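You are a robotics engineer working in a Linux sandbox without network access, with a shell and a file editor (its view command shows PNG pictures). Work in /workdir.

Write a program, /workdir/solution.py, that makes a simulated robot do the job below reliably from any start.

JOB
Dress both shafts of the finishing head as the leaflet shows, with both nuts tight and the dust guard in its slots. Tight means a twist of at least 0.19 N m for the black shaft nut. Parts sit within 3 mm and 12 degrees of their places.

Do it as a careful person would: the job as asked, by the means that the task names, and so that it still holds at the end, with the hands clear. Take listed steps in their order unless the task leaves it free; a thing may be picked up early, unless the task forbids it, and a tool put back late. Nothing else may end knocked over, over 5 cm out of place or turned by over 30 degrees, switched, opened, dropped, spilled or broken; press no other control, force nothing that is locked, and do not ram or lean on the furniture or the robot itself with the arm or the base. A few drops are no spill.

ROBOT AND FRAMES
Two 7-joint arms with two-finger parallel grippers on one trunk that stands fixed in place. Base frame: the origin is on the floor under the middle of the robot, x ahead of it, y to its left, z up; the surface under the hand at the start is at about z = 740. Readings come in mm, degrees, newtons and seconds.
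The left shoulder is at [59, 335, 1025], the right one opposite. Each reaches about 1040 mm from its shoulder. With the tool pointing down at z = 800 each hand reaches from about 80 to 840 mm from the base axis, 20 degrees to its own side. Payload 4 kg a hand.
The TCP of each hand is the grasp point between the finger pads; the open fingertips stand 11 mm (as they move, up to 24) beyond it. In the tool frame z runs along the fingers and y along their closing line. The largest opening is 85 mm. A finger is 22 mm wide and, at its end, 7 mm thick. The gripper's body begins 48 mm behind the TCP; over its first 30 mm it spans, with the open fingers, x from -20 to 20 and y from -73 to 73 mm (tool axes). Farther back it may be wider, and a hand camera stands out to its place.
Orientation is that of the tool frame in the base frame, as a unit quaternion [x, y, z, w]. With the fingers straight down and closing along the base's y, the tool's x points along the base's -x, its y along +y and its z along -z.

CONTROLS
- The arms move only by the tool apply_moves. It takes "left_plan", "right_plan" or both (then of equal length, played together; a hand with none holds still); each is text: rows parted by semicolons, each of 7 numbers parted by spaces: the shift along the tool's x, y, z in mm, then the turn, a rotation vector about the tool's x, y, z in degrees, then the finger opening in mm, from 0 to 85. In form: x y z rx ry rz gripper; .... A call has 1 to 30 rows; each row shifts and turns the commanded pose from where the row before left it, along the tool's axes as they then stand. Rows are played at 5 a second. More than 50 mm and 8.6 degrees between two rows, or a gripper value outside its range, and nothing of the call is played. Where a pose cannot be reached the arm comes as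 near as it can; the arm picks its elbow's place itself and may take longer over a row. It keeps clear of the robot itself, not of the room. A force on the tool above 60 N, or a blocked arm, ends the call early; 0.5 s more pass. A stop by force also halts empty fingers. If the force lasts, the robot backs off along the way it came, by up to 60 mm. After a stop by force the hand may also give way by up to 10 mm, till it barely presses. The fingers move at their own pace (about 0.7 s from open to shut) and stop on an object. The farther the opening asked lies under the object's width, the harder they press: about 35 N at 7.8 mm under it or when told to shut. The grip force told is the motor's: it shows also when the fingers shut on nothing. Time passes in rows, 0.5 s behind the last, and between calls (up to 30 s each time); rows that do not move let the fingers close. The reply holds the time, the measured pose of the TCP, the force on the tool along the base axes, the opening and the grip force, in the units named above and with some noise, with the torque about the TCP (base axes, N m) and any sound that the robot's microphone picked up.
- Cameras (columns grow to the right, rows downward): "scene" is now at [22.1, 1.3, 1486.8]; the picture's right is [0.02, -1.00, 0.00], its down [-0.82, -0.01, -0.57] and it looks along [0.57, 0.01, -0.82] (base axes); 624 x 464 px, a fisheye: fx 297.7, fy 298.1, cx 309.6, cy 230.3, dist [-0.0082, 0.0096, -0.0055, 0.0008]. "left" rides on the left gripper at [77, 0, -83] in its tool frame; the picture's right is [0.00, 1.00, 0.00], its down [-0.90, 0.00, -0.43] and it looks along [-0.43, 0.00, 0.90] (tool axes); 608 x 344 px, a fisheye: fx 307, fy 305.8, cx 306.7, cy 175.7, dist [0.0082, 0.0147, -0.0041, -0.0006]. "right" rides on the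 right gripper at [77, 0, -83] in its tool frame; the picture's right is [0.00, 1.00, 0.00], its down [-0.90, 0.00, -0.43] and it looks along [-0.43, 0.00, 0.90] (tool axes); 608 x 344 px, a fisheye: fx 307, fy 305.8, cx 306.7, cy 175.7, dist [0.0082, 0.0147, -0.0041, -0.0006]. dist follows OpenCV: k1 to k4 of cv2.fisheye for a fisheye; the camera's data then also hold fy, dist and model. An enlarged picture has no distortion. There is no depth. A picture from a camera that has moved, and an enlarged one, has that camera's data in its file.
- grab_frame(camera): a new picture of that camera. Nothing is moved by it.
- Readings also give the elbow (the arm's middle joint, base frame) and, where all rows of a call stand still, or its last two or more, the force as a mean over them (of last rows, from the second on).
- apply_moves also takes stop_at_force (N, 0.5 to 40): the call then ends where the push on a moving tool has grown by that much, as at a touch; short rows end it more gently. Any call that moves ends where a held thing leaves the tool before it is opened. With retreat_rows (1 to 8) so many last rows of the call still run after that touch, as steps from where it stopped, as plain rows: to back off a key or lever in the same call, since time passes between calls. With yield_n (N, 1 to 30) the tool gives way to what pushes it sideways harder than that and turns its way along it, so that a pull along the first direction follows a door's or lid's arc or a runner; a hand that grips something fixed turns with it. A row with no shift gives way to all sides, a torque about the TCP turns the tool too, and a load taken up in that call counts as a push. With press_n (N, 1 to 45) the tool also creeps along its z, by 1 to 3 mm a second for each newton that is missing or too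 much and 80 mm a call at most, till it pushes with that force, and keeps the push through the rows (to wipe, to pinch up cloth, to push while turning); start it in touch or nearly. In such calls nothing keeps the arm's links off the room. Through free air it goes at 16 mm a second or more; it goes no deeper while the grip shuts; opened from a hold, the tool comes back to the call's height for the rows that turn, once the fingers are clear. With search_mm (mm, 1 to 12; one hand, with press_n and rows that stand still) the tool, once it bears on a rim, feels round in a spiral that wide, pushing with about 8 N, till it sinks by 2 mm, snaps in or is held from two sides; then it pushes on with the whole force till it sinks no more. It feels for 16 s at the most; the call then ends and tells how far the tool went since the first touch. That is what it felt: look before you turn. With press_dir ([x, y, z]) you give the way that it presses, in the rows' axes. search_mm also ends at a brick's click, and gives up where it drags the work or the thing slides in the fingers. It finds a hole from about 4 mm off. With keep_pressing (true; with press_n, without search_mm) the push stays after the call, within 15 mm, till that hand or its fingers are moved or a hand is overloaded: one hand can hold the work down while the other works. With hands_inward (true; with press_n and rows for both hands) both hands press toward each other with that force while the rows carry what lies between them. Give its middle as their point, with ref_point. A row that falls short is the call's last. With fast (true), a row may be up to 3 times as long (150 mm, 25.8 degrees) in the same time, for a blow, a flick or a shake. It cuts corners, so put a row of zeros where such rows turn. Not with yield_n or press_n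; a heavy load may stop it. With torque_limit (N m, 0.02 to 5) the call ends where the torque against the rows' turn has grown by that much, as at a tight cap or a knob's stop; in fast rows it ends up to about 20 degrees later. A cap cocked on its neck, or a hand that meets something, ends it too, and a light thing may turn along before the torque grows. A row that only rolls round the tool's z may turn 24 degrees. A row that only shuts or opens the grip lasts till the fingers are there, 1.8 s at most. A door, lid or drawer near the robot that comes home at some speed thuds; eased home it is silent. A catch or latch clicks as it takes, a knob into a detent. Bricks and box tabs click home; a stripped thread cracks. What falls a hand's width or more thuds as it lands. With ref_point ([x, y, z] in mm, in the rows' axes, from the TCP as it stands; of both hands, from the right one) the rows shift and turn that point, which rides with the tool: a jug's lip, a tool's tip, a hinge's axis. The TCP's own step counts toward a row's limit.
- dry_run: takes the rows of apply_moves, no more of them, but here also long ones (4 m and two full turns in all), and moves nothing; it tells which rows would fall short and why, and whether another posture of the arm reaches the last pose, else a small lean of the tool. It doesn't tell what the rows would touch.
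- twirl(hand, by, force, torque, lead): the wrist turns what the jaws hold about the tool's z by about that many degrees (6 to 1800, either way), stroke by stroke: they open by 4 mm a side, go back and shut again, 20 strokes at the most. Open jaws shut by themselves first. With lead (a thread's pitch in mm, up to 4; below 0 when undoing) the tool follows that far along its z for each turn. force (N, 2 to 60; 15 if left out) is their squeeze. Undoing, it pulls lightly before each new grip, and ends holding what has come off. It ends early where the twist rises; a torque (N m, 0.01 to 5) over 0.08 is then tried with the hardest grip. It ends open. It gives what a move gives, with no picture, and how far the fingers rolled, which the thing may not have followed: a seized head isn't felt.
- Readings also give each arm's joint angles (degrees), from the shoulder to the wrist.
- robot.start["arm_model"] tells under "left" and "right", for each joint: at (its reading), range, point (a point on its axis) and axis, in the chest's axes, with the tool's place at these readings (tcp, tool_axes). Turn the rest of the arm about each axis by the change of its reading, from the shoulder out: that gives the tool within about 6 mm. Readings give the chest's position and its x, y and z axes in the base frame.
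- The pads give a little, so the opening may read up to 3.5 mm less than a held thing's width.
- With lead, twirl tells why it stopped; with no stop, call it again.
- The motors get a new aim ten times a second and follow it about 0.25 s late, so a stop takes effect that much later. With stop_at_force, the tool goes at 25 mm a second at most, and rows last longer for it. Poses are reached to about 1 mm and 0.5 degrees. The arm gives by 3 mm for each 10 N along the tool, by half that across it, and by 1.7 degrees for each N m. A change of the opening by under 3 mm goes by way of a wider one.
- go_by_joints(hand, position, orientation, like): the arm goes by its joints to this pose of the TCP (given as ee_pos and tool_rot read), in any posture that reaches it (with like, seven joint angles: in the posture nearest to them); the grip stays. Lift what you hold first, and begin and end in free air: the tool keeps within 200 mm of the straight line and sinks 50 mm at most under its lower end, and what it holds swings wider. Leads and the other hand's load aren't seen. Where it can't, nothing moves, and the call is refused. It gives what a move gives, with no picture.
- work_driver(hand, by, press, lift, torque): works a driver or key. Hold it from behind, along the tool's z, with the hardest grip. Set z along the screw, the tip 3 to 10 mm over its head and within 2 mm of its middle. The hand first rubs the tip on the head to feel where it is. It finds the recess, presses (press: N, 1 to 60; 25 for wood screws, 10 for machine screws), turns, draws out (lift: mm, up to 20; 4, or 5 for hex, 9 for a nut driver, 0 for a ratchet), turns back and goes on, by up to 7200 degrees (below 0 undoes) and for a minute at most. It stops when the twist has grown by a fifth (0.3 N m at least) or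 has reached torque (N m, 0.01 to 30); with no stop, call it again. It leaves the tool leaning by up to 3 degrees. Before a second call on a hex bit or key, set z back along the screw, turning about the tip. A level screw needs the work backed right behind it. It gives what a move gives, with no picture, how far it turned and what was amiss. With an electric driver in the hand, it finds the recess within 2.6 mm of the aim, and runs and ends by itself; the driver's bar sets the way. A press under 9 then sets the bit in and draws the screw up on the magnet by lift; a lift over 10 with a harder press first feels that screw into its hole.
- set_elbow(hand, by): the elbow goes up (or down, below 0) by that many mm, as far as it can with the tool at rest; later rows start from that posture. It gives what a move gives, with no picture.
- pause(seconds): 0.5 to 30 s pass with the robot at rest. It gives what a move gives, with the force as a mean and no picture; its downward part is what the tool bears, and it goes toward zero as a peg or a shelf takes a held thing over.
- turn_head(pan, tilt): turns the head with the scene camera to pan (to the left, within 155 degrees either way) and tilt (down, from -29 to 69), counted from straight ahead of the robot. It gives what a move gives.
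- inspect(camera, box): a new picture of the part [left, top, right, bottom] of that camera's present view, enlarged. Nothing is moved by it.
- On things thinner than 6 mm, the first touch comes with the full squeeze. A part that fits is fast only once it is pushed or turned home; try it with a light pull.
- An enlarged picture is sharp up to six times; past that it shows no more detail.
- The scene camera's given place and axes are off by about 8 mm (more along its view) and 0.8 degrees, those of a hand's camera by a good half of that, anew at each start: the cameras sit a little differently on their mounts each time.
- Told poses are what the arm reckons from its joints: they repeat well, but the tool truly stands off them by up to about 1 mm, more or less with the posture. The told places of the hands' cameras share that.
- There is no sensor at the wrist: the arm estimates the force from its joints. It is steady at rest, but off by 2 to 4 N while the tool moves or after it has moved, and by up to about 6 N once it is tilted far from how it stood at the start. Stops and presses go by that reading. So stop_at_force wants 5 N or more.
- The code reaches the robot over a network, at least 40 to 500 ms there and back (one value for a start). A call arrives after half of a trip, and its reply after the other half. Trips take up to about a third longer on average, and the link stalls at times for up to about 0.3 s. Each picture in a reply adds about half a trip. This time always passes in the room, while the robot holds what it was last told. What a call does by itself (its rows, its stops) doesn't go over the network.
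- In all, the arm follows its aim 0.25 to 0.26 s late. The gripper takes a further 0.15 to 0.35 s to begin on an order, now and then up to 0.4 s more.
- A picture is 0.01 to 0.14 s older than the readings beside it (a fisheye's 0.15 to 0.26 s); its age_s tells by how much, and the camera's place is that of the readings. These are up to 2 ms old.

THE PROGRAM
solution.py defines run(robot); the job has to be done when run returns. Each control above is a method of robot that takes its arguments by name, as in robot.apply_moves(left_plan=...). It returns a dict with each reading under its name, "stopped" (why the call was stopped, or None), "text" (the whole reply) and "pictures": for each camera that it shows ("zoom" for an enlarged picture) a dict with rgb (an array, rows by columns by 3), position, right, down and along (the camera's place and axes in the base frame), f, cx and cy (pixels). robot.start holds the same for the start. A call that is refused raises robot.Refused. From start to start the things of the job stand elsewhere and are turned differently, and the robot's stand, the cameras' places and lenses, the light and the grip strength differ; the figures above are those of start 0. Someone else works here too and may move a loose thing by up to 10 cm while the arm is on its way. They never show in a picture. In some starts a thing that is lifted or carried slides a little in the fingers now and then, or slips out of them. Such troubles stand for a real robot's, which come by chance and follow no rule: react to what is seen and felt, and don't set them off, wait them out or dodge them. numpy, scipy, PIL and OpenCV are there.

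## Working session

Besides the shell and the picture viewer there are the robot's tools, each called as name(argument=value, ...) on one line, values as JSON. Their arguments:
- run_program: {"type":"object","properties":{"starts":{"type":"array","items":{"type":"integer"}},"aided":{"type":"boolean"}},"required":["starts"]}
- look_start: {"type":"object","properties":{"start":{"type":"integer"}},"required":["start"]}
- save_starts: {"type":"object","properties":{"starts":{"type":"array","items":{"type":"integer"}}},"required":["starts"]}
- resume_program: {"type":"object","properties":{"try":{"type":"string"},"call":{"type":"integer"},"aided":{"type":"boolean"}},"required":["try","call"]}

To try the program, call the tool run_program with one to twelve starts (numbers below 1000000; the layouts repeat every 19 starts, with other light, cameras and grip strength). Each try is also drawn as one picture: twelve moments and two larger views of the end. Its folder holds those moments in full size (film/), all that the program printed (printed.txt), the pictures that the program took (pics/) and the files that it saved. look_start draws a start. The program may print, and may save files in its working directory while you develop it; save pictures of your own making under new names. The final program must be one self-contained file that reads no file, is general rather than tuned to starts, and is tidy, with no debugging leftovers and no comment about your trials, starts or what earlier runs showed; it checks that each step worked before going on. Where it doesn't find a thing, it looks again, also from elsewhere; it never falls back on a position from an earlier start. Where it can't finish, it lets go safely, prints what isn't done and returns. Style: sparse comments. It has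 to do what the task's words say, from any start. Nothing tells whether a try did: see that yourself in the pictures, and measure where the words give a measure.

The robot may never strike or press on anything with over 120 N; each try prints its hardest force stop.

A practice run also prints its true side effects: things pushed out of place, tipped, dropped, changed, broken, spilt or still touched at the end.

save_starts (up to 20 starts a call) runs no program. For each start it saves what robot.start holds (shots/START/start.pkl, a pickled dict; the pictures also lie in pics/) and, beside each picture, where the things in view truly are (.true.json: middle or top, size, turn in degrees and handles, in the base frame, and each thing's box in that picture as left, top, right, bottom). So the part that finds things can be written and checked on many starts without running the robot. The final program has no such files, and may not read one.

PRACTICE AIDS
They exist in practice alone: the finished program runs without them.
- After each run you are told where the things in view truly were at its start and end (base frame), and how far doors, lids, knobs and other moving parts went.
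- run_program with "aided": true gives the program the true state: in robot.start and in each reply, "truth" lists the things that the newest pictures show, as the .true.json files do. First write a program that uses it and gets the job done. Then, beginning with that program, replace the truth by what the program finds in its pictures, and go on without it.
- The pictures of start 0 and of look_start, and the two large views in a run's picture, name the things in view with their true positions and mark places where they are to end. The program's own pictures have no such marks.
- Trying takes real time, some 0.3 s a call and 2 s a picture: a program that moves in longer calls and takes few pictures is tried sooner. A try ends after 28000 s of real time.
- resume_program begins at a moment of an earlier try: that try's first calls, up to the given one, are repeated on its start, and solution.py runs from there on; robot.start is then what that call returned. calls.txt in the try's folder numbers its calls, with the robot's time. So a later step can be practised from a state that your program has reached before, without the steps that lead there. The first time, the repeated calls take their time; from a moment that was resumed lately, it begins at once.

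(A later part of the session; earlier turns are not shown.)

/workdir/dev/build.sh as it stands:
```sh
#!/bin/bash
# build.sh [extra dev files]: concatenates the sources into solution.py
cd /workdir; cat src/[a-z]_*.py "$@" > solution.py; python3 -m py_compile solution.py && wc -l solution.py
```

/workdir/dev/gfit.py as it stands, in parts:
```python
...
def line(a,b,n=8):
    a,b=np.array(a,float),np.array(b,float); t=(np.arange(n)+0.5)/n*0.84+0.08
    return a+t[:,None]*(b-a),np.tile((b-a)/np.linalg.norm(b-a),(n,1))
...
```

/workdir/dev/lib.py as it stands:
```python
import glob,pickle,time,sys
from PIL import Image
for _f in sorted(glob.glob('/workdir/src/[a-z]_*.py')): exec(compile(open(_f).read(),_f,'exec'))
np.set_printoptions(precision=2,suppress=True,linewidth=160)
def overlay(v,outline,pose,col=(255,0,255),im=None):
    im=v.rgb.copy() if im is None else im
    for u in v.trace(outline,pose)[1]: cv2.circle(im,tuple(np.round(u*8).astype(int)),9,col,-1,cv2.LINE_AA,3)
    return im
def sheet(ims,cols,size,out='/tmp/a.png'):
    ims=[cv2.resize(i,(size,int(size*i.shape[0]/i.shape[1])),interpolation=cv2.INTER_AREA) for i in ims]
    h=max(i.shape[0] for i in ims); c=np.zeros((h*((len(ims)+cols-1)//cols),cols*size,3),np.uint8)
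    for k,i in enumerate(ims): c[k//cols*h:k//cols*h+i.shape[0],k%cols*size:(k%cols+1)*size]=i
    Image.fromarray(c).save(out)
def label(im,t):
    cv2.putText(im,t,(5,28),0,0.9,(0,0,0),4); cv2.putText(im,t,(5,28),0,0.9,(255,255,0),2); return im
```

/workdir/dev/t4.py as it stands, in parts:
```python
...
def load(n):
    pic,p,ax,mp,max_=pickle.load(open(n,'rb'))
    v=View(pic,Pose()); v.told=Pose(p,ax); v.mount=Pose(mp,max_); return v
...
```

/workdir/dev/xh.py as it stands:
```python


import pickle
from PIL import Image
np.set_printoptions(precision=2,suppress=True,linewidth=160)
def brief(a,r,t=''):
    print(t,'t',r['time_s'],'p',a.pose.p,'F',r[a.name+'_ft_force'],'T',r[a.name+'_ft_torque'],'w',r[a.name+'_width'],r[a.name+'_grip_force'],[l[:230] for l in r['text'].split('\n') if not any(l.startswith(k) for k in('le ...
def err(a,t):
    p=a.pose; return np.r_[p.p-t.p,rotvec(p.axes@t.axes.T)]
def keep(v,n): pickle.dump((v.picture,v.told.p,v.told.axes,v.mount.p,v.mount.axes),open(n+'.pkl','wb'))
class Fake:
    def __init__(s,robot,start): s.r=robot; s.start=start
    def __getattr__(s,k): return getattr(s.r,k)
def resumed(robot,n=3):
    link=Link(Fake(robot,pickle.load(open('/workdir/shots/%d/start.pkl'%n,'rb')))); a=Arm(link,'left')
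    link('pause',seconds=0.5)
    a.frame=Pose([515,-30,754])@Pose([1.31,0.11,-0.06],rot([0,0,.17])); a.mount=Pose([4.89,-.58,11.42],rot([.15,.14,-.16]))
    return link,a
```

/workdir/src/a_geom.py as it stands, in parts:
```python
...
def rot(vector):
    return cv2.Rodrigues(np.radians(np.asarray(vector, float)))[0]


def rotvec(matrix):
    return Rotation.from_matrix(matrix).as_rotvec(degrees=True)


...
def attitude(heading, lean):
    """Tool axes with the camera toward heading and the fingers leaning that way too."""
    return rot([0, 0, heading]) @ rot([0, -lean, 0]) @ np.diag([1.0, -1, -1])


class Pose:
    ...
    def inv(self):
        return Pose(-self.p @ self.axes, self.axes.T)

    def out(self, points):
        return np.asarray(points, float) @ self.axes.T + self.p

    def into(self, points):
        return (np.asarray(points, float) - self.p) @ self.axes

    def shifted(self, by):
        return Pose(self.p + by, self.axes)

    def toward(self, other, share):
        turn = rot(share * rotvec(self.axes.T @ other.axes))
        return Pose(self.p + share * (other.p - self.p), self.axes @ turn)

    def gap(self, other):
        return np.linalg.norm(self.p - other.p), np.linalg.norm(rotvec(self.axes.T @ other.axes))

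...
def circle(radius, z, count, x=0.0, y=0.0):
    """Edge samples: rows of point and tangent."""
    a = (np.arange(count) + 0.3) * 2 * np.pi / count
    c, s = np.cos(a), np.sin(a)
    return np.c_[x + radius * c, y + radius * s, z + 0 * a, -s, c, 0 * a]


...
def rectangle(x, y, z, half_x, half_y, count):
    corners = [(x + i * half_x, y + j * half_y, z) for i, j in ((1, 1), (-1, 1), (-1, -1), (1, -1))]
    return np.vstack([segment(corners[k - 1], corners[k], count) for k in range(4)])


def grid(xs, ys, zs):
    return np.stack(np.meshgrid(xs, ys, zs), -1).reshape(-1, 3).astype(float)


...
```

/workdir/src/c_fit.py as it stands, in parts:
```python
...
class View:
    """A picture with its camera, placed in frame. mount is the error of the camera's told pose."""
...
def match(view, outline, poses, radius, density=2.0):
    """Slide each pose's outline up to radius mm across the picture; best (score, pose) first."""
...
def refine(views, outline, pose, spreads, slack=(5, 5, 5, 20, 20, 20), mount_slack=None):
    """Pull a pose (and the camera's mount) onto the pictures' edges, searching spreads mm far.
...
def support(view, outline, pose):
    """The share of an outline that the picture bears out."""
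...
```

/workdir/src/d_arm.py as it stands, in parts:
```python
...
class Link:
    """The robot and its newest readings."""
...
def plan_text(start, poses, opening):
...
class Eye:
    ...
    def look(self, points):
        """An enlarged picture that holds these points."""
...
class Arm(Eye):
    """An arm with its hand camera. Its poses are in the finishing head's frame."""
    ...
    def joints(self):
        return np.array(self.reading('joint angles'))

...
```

resume_program(try="009_start3", call=27, aided=true)

```text
start 3: the program ran to its end; ended at 148 s after 89 calls; force stops 0; side effects: none; picture: runs/012_start3/film.png
truly, at the start (base frame, mm): steel flange middle [339.0, 34.0, 753.0], turned 121.0 degrees; red scouring drum middle [527.0, 301.0, 770.0], turned 55.0 degrees; orange spacer middle [417.0, 151.0, 760.0], turned 71.0 degrees; blue scouring drum middle [336.0, 296.0, 764.0], turned -49.0 degrees; orange spacer middle [512.0, -295.0, 760.0], turned 21.0 degrees; brass edge burnisher middle [509.0, 206.0, 763.0], turned -97.0 degrees; steel flange middle [339.0, 111.0, 753.0], turned -156.0 degrees; steel flange middle [503.0, 138.0, 758.0], turned -178.0 degrees; black bristle wheel middle [606.0, -326.0, 770.0], turned 1.0 degrees; orange spacer middle [460.0, -384.0, 760.0], turned 109.0 degrees; white cloth mop middle [350.0, -379.0, 768.0], turned -10.0 degrees; orange spacer middle [517.0, -418.0, 746.0], turned 110.0 degrees; green felt wheel middle [419.0, -249.0, 768.0], turned 136.0 degrees; steel flange middle [427.0, 256.0, 758.0], turned -121.0 degrees; yellow dust guard middle [622.0, -30.0, 806.0], turned -90.0 degrees; black shaft nut middle [332.0, 209.0, 748.0], turned 49.0 degrees
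truly, at the end (base frame, mm): steel flange middle [339.0, 34.0, 753.0], turned 121.0 degrees; red scouring drum middle [527.0, 301.0, 770.0], turned 55.0 degrees; orange spacer middle [417.0, 151.0, 760.0], turned 71.0 degrees; blue scouring drum middle [336.0, 296.0, 764.0], turned -49.0 degrees; orange spacer middle [512.0, -295.0, 760.0], turned 21.0 degrees; brass edge burnisher middle [509.0, 206.0, 763.0], turned -97.0 degrees; steel flange middle [339.0, 111.0, 753.0], turned -156.0 degrees; steel flange middle [511.0, 140.0, 758.0], turned -166.0 degrees; black bristle wheel middle [606.0, -326.0, 770.0], turned 1.0 degrees; orange spacer middle [460.0, -384.0, 760.0], turned 109.0 degrees; white cloth mop middle [350.0, -379.0, 768.0], turned -10.0 degrees; orange spacer middle [517.0, -418.0, 746.0], turned 110.0 degrees; green felt wheel middle [419.0, -249.0, 768.0], turned 136.0 degrees; steel flange middle [427.0, 256.0, 758.0], turned -121.0 degrees; yellow dust guard middle [622.0, -30.0, 806.0], turned -90.0 degrees; black shaft nut middle [332.0, 209.0, 748.0], turned 49.0 degrees
0 [(40, 48.1, 28.1, False), (80, 38.4, 0.0, False)]
0.7293278850261811 [-10.1  167.12  -0.27]
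0 [(40, 47.2, 26.0, False), (80, 47.2, 26.1, False), (120, 47.2, 25.9, False), (160, 47.2, 26.0, False)]
0.7246203948828669 [ -9.06 166.66  -0.23]
40 [(40, 47.2, 26.7, False), (80, 47.2, 26.9, False), (120, 47.2, 26.9, False), (160, 47.2, 26.7, False)]
0.6421470880596144 [ -7.97 167.43  -5.75]
40 [(40, 46.8, 30.1, False), (80, 46.8, 30.5, False), (120, 46.8, 30.4, False), (160, 46.8, 30.1, False)]
0.6453059440793278 [ -5.93 167.89  -5.94]
0 [(40, 46.4, 24.6, False), (80, 46.4, 24.8, False), (120, 46.4, 24.8, False), (160, 46.4, 24.1, False)]
0.7331350328884864 [ -5.54 168.19  -0.41]
40 [(40, 40.7, 0.1, False)]
0.6631113938972102 [ -3.98 169.67   1.33]
```

```bash
cd /workdir; cat > dev/x2.py <<'E'
def run(robot):
    link=Link(robot); a=Arm(link,'left')
    g=[t for t in robot.start['truth'] if 'guard' in t['name']][0]['centre']
    a.frame=Pose([g[0]-107,g[1],754])
    cmd=[a.pose]
    def go(*w):
        start,poses=cmd[0],[]
        for end in w:
            far, wide = start.gap(end)
            length = max(far / 48, wide / 8.3)
            count = int(np.ceil(length)) + (2 if length > 1 else 1)
            pace = np.minimum(np.minimum(np.arange(count) + 0.5, count - np.arange(count) - 0.5) / 2, 1)
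            poses += [start.toward(end, share) for share in np.cumsum(pace) / pace.sum()]
            start=end
        for k in range(0,len(poses),30):
            r=link('apply_moves',left_plan=plan_text(cmd[0],poses[k:k+30],85)); cmd[0]=poses[k:k+30][-1]
            if 'reach' in r['text'] or r['stopped']: brief(a,r); cmd[0]=a.pose
        e=err(a,end); link('pause',seconds=0.5); print(e,err(a,end),a.joints)
    sg=1 if a.joints[6]>0 else -1
    go(Pose([-100,250,300],attitude(-90*sg,0)),Pose([-100,200,280],attitude(-20,30)))
    data=[]
    for hd,lean,off in((-20,40,(0,0,330)),(0,40,(0,68,320)),(-45,40,(0,68,320)),(-90,40,(0,68,320)),(-90,10,(-40,60,350)),(-135,20,(-30,40,340)),(-90,40,(0,-68,330)),(-45,0,(-70,0,340)),(0,0,(-80,40,340)),(0,30,(-60,140,300)),(-20,55,(-60,60,300)),(-20,40,(0,0,330))):
        R=attitude(hd,lean); t=Pose(np.array(off)-R@a.lens.p,R); go(t)
        v=a.look(grid([-25,70],[-95,95],[30]).tolist()+grid([-12,12],[-80,80],[190]).tolist())
        data.append((v.picture,{k:x for k,x in link.readings.items() if k.startswith('left')},a.frame.out(cmd[0].p),cmd[0].axes))
    pickle.dump(data,open('cal.pkl','wb'))
    for d in ([1,0,0],[1,0,0],[-1,0,0],[-1,0,0],[0,1,0],[0,-1,0],[0,0,.5],[0,0,-.5],[10,0,0],[-10,0,0],[-10,0,0],[10,0,0]): go(cmd[0].shifted(d))
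E
dev/build.sh dev/xh.py dev/x2.py
```

```text
700 solution.py
```

run_program(starts=[3], aided=true)

```text
start 3: the program ran to its end; ended at 72 s after 62 calls; force stops 0; side effects: none; picture: runs/013_start3/film.png
truly, at the start (base frame, mm): steel flange middle [339.0, 34.0, 753.0], turned 121.0 degrees; red scouring drum middle [527.0, 301.0, 770.0], turned 55.0 degrees; orange spacer middle [417.0, 151.0, 760.0], turned 71.0 degrees; blue scouring drum middle [336.0, 296.0, 764.0], turned -49.0 degrees; orange spacer middle [512.0, -295.0, 760.0], turned 21.0 degrees; brass edge burnisher middle [509.0, 206.0, 763.0], turned -97.0 degrees; steel flange middle [339.0, 111.0, 753.0], turned -156.0 degrees; steel flange middle [503.0, 138.0, 758.0], turned -178.0 degrees; black bristle wheel middle [606.0, -326.0, 770.0], turned 1.0 degrees; orange spacer middle [460.0, -384.0, 760.0], turned 109.0 degrees; white cloth mop middle [350.0, -379.0, 768.0], turned -10.0 degrees; orange spacer middle [517.0, -418.0, 746.0], turned 110.0 degrees; green felt wheel middle [419.0, -249.0, 768.0], turned 136.0 degrees; steel flange middle [427.0, 256.0, 758.0], turned -121.0 degrees; yellow dust guard middle [622.0, -30.0, 806.0], turned -90.0 degrees; black shaft nut middle [332.0, 209.0, 748.0], turned 49.0 degrees
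truly, at the end (base frame, mm): steel flange middle [339.0, 34.0, 753.0], turned 121.0 degrees; red scouring drum middle [527.0, 301.0, 770.0], turned 55.0 degrees; orange spacer middle [417.0, 151.0, 760.0], turned 71.0 degrees; blue scouring drum middle [336.0, 296.0, 764.0], turned -49.0 degrees; orange spacer middle [512.0, -295.0, 760.0], turned 21.0 degrees; brass edge burnisher middle [509.0, 206.0, 763.0], turned -97.0 degrees; steel flange middle [339.0, 111.0, 753.0], turned -156.0 degrees; steel flange middle [503.0, 138.0, 758.0], turned -178.0 degrees; black bristle wheel middle [606.0, -326.0, 770.0], turned 1.0 degrees; orange spacer middle [460.0, -384.0, 760.0], turned 109.0 degrees; white cloth mop middle [350.0, -379.0, 768.0], turned -10.0 degrees; orange spacer middle [517.0, -418.0, 746.0], turned 110.0 degrees; green felt wheel middle [419.0, -249.0, 768.0], turned 136.0 degrees; steel flange middle [427.0, 256.0, 758.0], turned -121.0 degrees; yellow dust guard middle [622.0, -30.0, 806.0], turned -90.0 degrees; black shaft nut middle [332.0, 209.0, 748.0], turned 49.0 degrees
.23 -0.08] [-0.58 -0.25 -0.27  0.21  0.26 -0.01] [-29.4  65.3 -89.6  95.   45.2  52.3  32.3]
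[ 0.22 -0.13  0.    0.02 -0.07  0.09] [ 0.12 -0.23 -0.4   0.02 -0.07  0.09] [-17.2  46.9 -83.6  85.4  42.3  79.4  25.4]
[-0.4  -0.41 -1.64  0.11  0.11 -0.13] [-0.2  -0.21 -1.34  0.11  0.11 -0.13] [ -5.6  63.9 -88.5  62.2  46.4  95.6  73.8]
[-0.48 -0.85 -1.07  0.16  0.1  -0.21] [-0.38 -0.75 -1.07  0.05 -0.01 -0.26] [ -9.9  63.  -83.5  84.9  47.5  49.   23.6]
[ 0.06  0.14  0.05 -0.09 -0.21 -0.03] [-0.24 -0.26 -0.85 -0.04 -0.11 -0.03] [  4.8  35.2 -65.1  85.5  32.3  79.7 -26.5]
[-0.37  0.12 -0.75  0.    0.23  0.11] [-0.37 -0.28 -0.85  0.    0.23  0.  ] [ 12.4  28.6 -53.4  87.9  23.2  75.4 -68.4]
[-1.01  0.12 -0.64  0.03  0.2  -0.11] [-0.61  0.32 -0.74  0.03  0.2  -0.11] [ 14.6  15.8 -37.  122.4  57.2  38.3 -93.3]
[-0.2  -0.49 -0.88  0.09  0.09 -0.09] [-0.3  -0.09 -1.48  0.03  0.09  0.01] [  23.7   28.2  -35.4  133.4  125.8   49.6 -145.3]
[-0.24 -0.09 -1.17  0.03 -0.04  0.03] [-0.44  0.21 -1.37 -0.04 -0.03 -0.12] [ 24.   25.6 -32.3 108.7  73.6  33.1 -88.8]
[-0.14 -0.09 -1.27  0.03 -0.04  0.03] [-0.24 -0.09 -1.37 -0.04 -0.03 -0.12] [ 23.9  25.7 -32.3 108.5  73.6  33.1 -88.6]
[-0.04 -0.39 -1.17  0.03 -0.04  0.03] [-0.14 -0.39 -1.17  0.03 -0.04  0.03] [ 23.9  25.8 -32.3 108.3  73.5  33.1 -88.4]
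[-0.24 -0.19 -1.17 -0.04 -0.03 -0.12] [-0.24 -0.19 -1.17 -0.04 -0.03 -0.12] [ 23.9  25.7 -32.3 108.5  73.6  33.1 -88.6]
[-0.24  0.11 -1.07 -0.04 -0.03 -0.12] [-0.14  0.11 -0.97  0.03 -0.04  0.03] [ 24.   25.6 -32.3 108.6  73.6  33.1 -88.7]
[-0.14 -0.89 -0.97  0.03 -0.04  0.03] [-0.14 -0.89 -0.97 -0.04 -0.03 -0.12] [ 24.   25.6 -32.3 108.6  73.6  33.1 -88.7]
[-0.14  0.11 -0.97 -0.04 -0.03 -0.12] [-0.14  0.11 -0.97 -0.04 -0.03 -0.12] [ 24.   25.6 -32.3 108.6  73.6  33.1 -88.7]
[-0.14  0.11 -1.47  0.03 -0.04  0.03] [-0.14  0.11 -1.47 -0.04 -0.03 -0.12] [ 24.   25.6 -32.3 108.6  73.6  33.1 -88.7]
[-0.14  0.11 -0.97 -0.04 -0.03 -0.12] [-0.14  0.11 -0.97 -0.04 -0.03 -0.12] [ 24.   25.6 -32.3 108.6  73.6  33.1 -88.7]
[-0.64  0.41 -1.07  0.03 -0.04  0.03] [-0.94  0.21 -0.97 -0.04 -0.03 -0.12] [ 23.3  26.3 -32.2 107.5  73.1  32.8 -87.2]
[-0.64 -0.39 -0.67 -0.04 -0.03 -0.12] [-0.54 -0.29 -0.77 -0.04 -0.03 -0.12] [ 24.1  25.6 -32.2 108.6  73.4  33.1 -88.6]
[-0.44 -0.29 -0.97  0.03 -0.04  0.03] [-0.34 -0.39 -1.17  0.03 -0.04  0.03] [ 25.   24.8 -32.1 109.8  73.9  33.3 -90.2]
[-0.44 -0.09 -1.37  0.03 -0.04  0.03] [-0.54 -0.09 -1.37 -0.04 -0.03 -0.12] [ 24.3  25.5 -32.  108.7  73.5  33.  -88.7]
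```

```bash
cd /workdir; cat > dev/t5.py <<'E'
exec(open('/workdir/dev/lib.py').read())
data=pickle.load(open('runs/013_start3/cal.pkl','rb'))
frame=Pose([515,-30,754])
st=pickle.load(open('shots/3/start.pkl','rb'))
def tcp(r): return Pose(r['left_ee_pos'],Rotation.from_quat(r['left_tool_rot']).as_matrix())
lens=tcp(st).inv()@View(st['pictures']['left'],Pose()).told
A=[];B=[]
for pic,r,cp,ca in data:
    told=View(pic,Pose()).told; l=tcp(r).inv()@told; print(l.p,rotvec(l.axes@lens.axes.T), told.p-tcp(r).out([77,0,-83]), tcp(r).p-cp)
    A.append(np.c_[tcp(r).axes,np.eye(3)]); B.append(told.p-tcp(r).p)
x,res,_,_=np.linalg.lstsq(np.vstack(A),np.concatenate(B),rcond=None); print(x,np.sqrt(res/len(B)/3))
for variant in('told','tcp'):
    vs=[]
    for pic,r,cp,ca in data:
        v=View(pic,frame,None,lens,85)
        if variant=='tcp': v.told=Pose(frame.into(tcp(r).p)+v.tool.axes@[77,0,-83],v.told.axes)
        vs.append(v)
    f=match(vs[0],head_outline,[Pose(axes=rot([0,0,x])) for x in(-2,0,2)],30,1.0)
    head=refine(vs,head_outline,f[0][1],(6,6,5,5,4,4,3,3,2,2,1.5,1,.7,.5,.4,.3),(20,20,10,.01,.01,5),(8,8,8,.6,.6,.6))
    print(variant,head.p,rotvec(head.axes),vs[0].mount.p,rotvec(vs[0].mount.axes),[round(support(v,head_outline,head),2) for v in vs])
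    for v in vs:
        p=refine([v],head_outline,head,(1,.7,.5,.4,.3,.3),(3,3,3,.3,.3,.3)); print('  ',p.out([0,68,170])-head.out([0,68,170]),rotvec(p.axes@head.axes.T),round(support(v,head_outline,p),2))
E
python3 dev/t5.py
```

```text
[ 77.85  -0.45 -83.13] [ 0.08 -0.02  0.03] [0.69 0.23 0.64] [-0.14 -0.69 -1.37]
[ 77.79  -0.09 -82.63] [ 0.02 -0.07  0.06] [0.84 0.08 0.23] [-0.15 -0.18 -0.87]
[ 77.73  -0.86 -82.69] [ 0.01 -0.12  0.08] [1.14 0.07 0.23] [-0.07 -0.42 -0.67]
[ 77.04  -1.09 -83.42] [ 0.03 -0.07  0.02] [1.09 0.24 0.35] [-0.58 -0.25 -0.27]
[ 76.94  -1.33 -83.53] [ 0.03 -0.04 -0.05] [1.33 0.15 0.51] [ 0.12 -0.23 -0.4 ]
[ 76.38  -0.94 -83.73] [ 0.01 -0.08 -0.06] [ 1.26 -0.08  0.47] [-0.2  -0.21 -1.34]
[ 77.05  -1.24 -83.13] [ 0.01 -0.17 -0.07] [1.24 0.04 0.13] [-0.38 -0.75 -1.07]
[ 77.65  -0.67 -83.36] [ 0.11 -0.1   0.04] [0.93 0.01 0.36] [-0.24 -0.26 -0.85]
[ 77.87  -0.1  -83.41] [ 0.1  -0.04  0.  ] [0.87 0.1  0.41] [-0.37 -0.28 -0.85]
[ 78.03   0.29 -82.54] [ 0.1  -0.05 -0.05] [ 1.12 -0.29  0.11] [-0.61  0.32 -0.74]
[ 77.87  -0.43 -82.24] [ 0.06 -0.06  0.07] [1.21 0.02 0.28] [-0.3  -0.09 -1.48]
[ 78.25  -0.36 -82.76] [ 0.18 -0.13 -0.03] [ 1.17 -0.04  0.62] [-0.44  0.21 -1.37]
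[ 76.79  -0.07 -82.99   1.12  -0.08   0.47] [0.15]
told [1.19 0.16 0.3 ] [-0.01 -0.01  0.05] [ 4.98 -0.36 11.16] [ 0.22  0.13 -0.06] [0.9, 0.82, 0.55, 0.8, 0.77, 0.81, 0.73, 0.75, 0.81, 0.84, 0.7, 0.88]
   [-0.04  0.32  0.56] [-0.16 -0.01 -0.01] 0.92
   [ 0.08 -0.07 -0.16] [-0.09 -0.02  0.  ] 0.87
   [ 0.47  0.12 -0.16] [-0.04 -0.05  0.01] 0.87
   [ 0.13  0.23 -0.16] [-0.06  0.   -0.01] 0.84
   [-0.12  0.08 -0.05] [ 0.01 -0.02  0.01] 0.84
   [ 0.03 -0.05 -0.26] [-0.07 -0.01 -0.02] 0.84
   [ 0.01 -0.   -0.22] [ 0.01  0.01 -0.01] 0.74
   [-0.27 -0.3   0.06] [ 0.04 -0.04  0.04] 0.86
   [-0.22  0.07 -0.15] [-0.03 -0.07  0.04] 0.83
   [ 0.1  -0.17 -0.39] [-0.07 -0.08 -0.01] 0.87
   [ 0.2   0.31 -0.43] [ 0.01 -0.04  0.03] 0.89
   [-0.17  0.33  0.39] [-0.11  0.    0.  ] 0.92
tcp [ 0.2   0.11 -0.21] [-0.01 -0.01  0.05] [ 4.85 -0.14 11.02] [ 0.2   0.13 -0.08] [0.89, 0.75, 0.66, 0.82, 0.64, 0.83, 0.7, 0.82, 0.82, 0.85, 0.7, 0.74]
   [0.02 0.2  0.51] [-0.16 -0.   -0.  ] 0.92
   [ 0.1  -0.07  0.19] [-0.09 -0.01  0.01] 0.87
   [0.3  0.14 0.18] [-0.04 -0.04  0.02] 0.87
   [0.09 0.18 0.07] [-0.05 -0.   -0.  ] 0.84
   [-0.28  0.13  0.09] [ 0.02 -0.02  0.01] 0.83
   [-0.01  0.01 -0.12] [-0.07 -0.02 -0.01] 0.84
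   [-0.06 -0.05  0.24] [ 0.02  0.01 -0.01] 0.73
   [-0.28 -0.26  0.3 ] [ 0.05 -0.05  0.04] 0.86
   [-0.21  0.04  0.1 ] [-0.02 -0.06  0.04] 0.83
   [-0.16  0.26  0.08] [-0.07 -0.06 -0.01] 0.87
   [-0.19  0.35 -0.18] [ 0.01 -0.03  0.03] 0.89
   [-0.41  0.35  0.34] [-0.11  0.01  0.01] 0.92
```

```bash
cd /workdir; cat > dev/lay.py <<'E'
exec(open('/workdir/dev/lib.py').read())
import json
COL={'flange':(200,200,210),'red':(200,50,40),'blue':(45,95,200),'spacer':(240,130,50),'brass':(205,165,60),'bristle':(90,70,50),'mop':(240,230,200),'felt':(60,160,70),'nut':(120,0,160),'guard':(200,200,0)}
RAD={'flange':24,'red':29,'blue':29,'spacer':16,'brass':27,'bristle':52,'mop':48,'felt':40,'nut':18}
ims=[]
for s in range(19):
    T={}
    for f in sorted(glob.glob('shots/%d/pics/*.true.json'%s)):
        j=json.load(open(f)); j=j if isinstance(j,list) else j['things']
        for t in j: T[(t['name'],tuple(t['centre']))]=t
    T=list(T.values())
    g=[t for t in T if 'guard' in t['name']][0]['centre']; h=np.array([g[0]-107,g[1],754])
    im=np.full((300,520,3),60,np.uint8); P=lambda x,y:(int(240-y/2),int(160-x/2))
    cv2.rectangle(im,P(148,360),P(-160,-360),(110,90,65),-1); cv2.rectangle(im,P(63,122),P(-48,-122),(60,115,130),-1); cv2.line(im,P(107,100),P(107,-100),(220,220,0),2)
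    for t in T:
        k=[k for k in COL if k in t['name']]
        if not k or k[0]=='guard': continue
        c=np.array(t['centre'])-h; cv2.circle(im,P(*c[:2]),RAD[k[0]]//2,COL[k[0]],-1); cv2.putText(im,'%d'%c[2],P(c[0]-8,c[1]+16),0,.33,(0,0,0) if k[0] not in('nut','bristle','blue') else (255,255,255),1)
    cv2.putText(im,'%d h=%d,%d n=%d'%(s,h[0],h[1],len(T)),(3,14),0,.5,(255,255,0),1); cv2.rectangle(im,(0,0),(519,299),(255,255,255)); ims.append(im)
sheet(ims,4,500)
print(T[0])
E
python3 dev/lay.py
```

```text
{'name': 'steel flange', 'centre': [379.0, 14.0, 744.0], 'size': [48.0, 48.0, 9.0], 'yaw': -68.0, 'tilt': 0, 'foot_top_z': [740.0, 749.0], 'box': [218, 208, 236, 225]}
```

View /tmp/a.png

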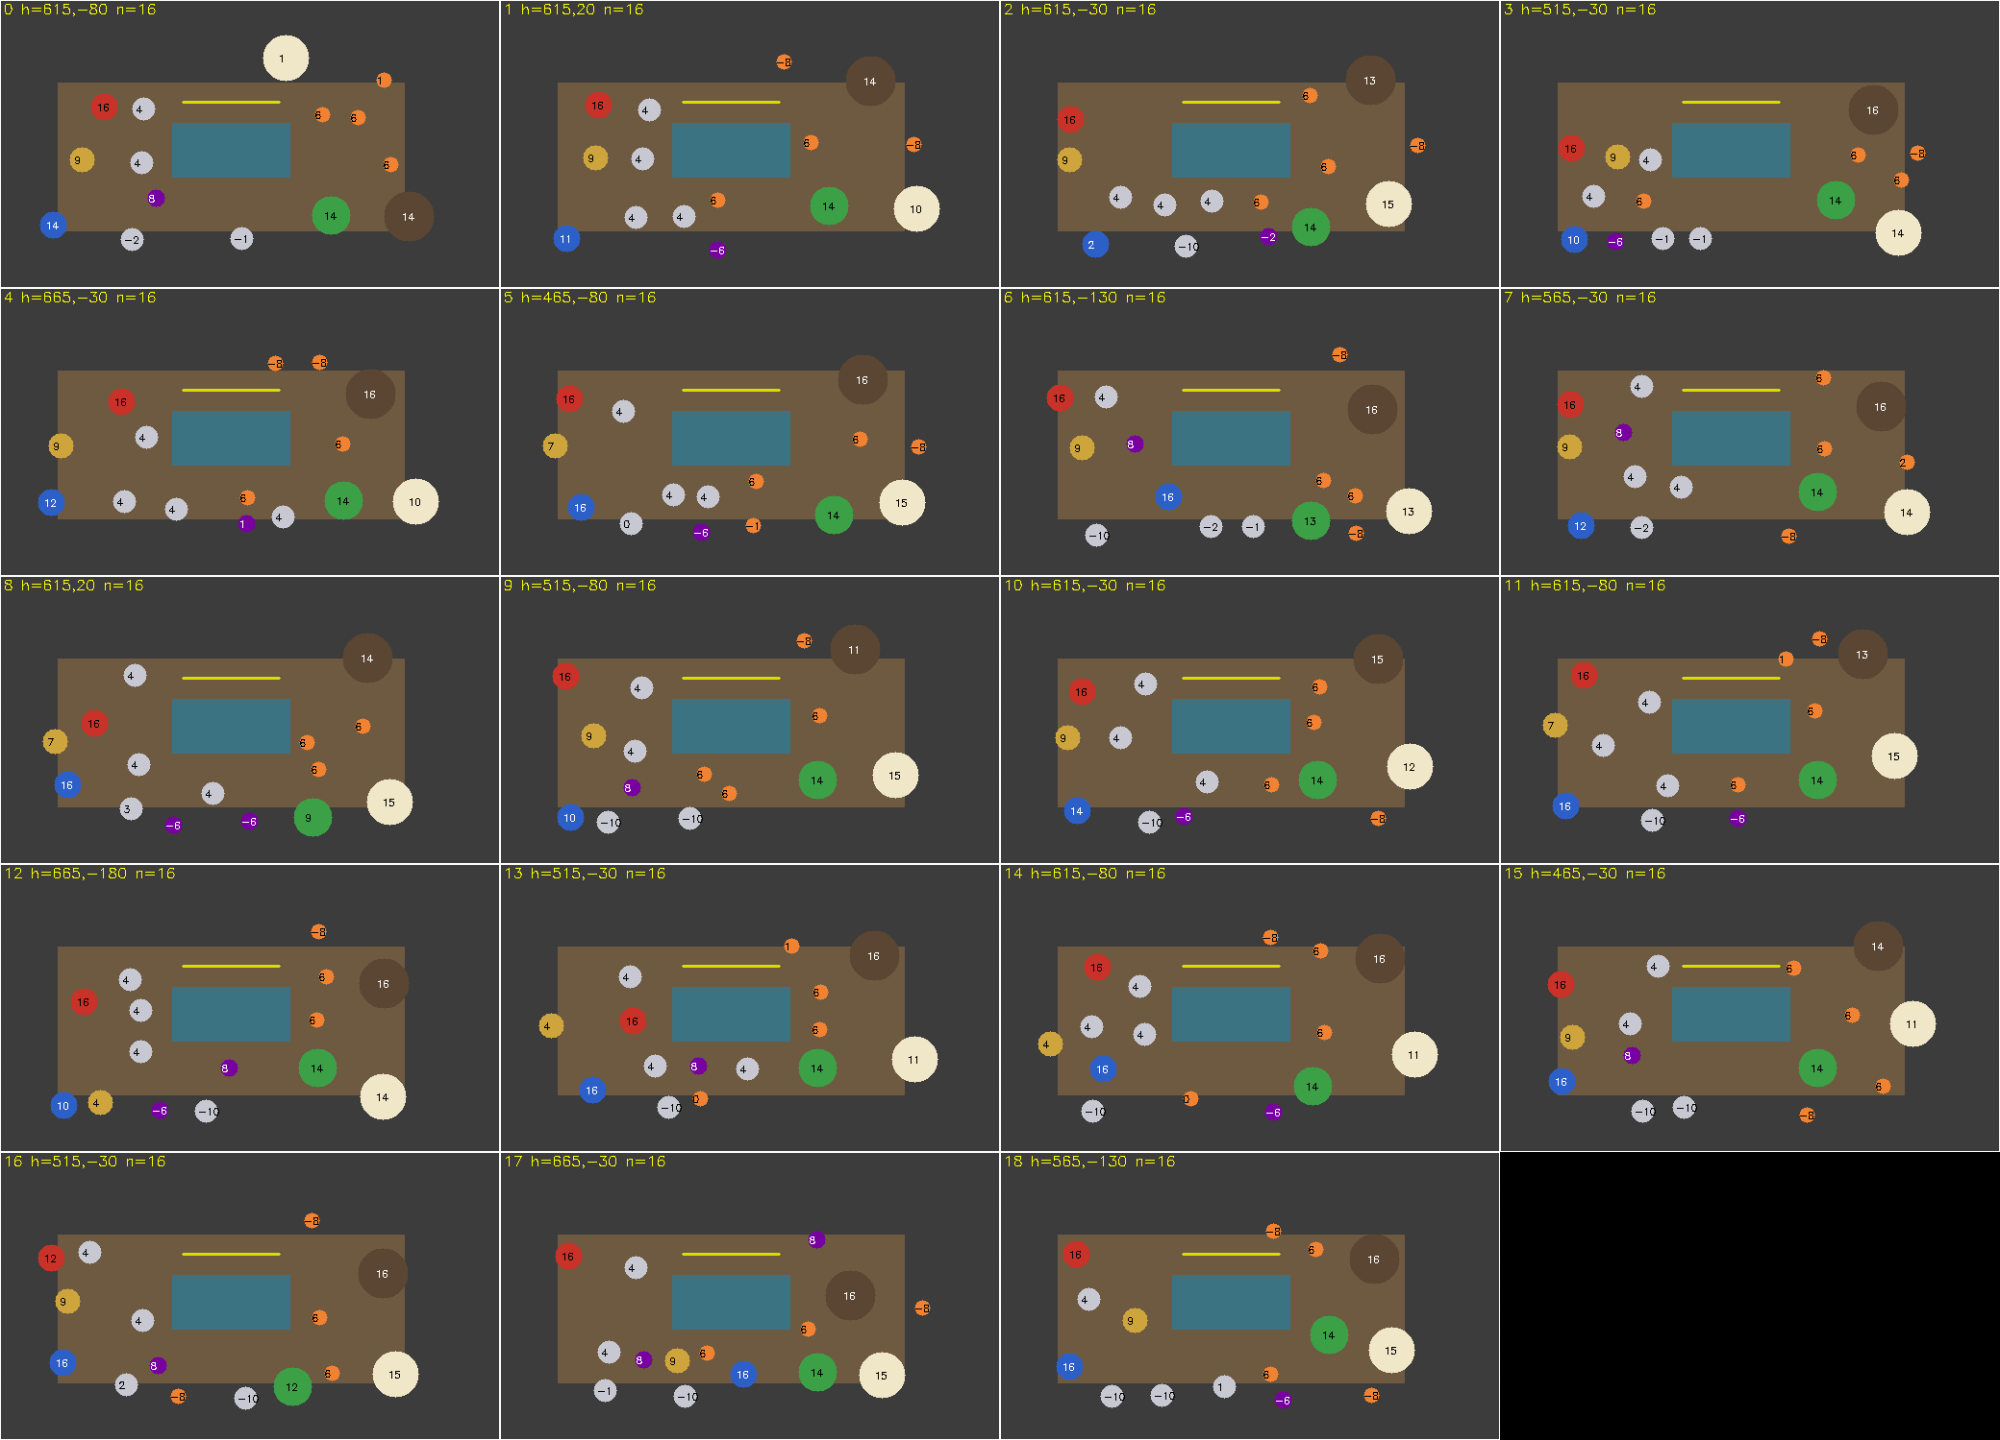

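```bash
cd /workdir; python3 - <<'E'
exec(open('/workdir/dev/lib.py').read())
ims=[]
for s in (0,1,4,11,12,14,17,18,8):
    st=pickle.load(open('shots/%d/start.pkl'%s,'rb')); ims.append(label(cv2.resize(st['pictures']['scene']['rgb'][40:290,130:530],None,fx=2,fy=2,interpolation=cv2.INTER_CUBIC),str(s)))
sheet(ims,3,640)
E
ls runs/006_start4/pics runs/007_start4/pics | head -60
```

```text
runs/006_start4/pics:
000_left.json
000_left.png
000_right.json
000_right.png
000_scene.json
000_scene.png

runs/007_start4/pics:
000_left.json
000_left.png
000_right.json
000_right.png
000_scene.json
000_scene.png
007_zoom.json
007_zoom.png
011_zoom.json
011_zoom.png
015_zoom.json
015_zoom.png
018_zoom.json
018_zoom.png
022_zoom.json
022_zoom.png
```

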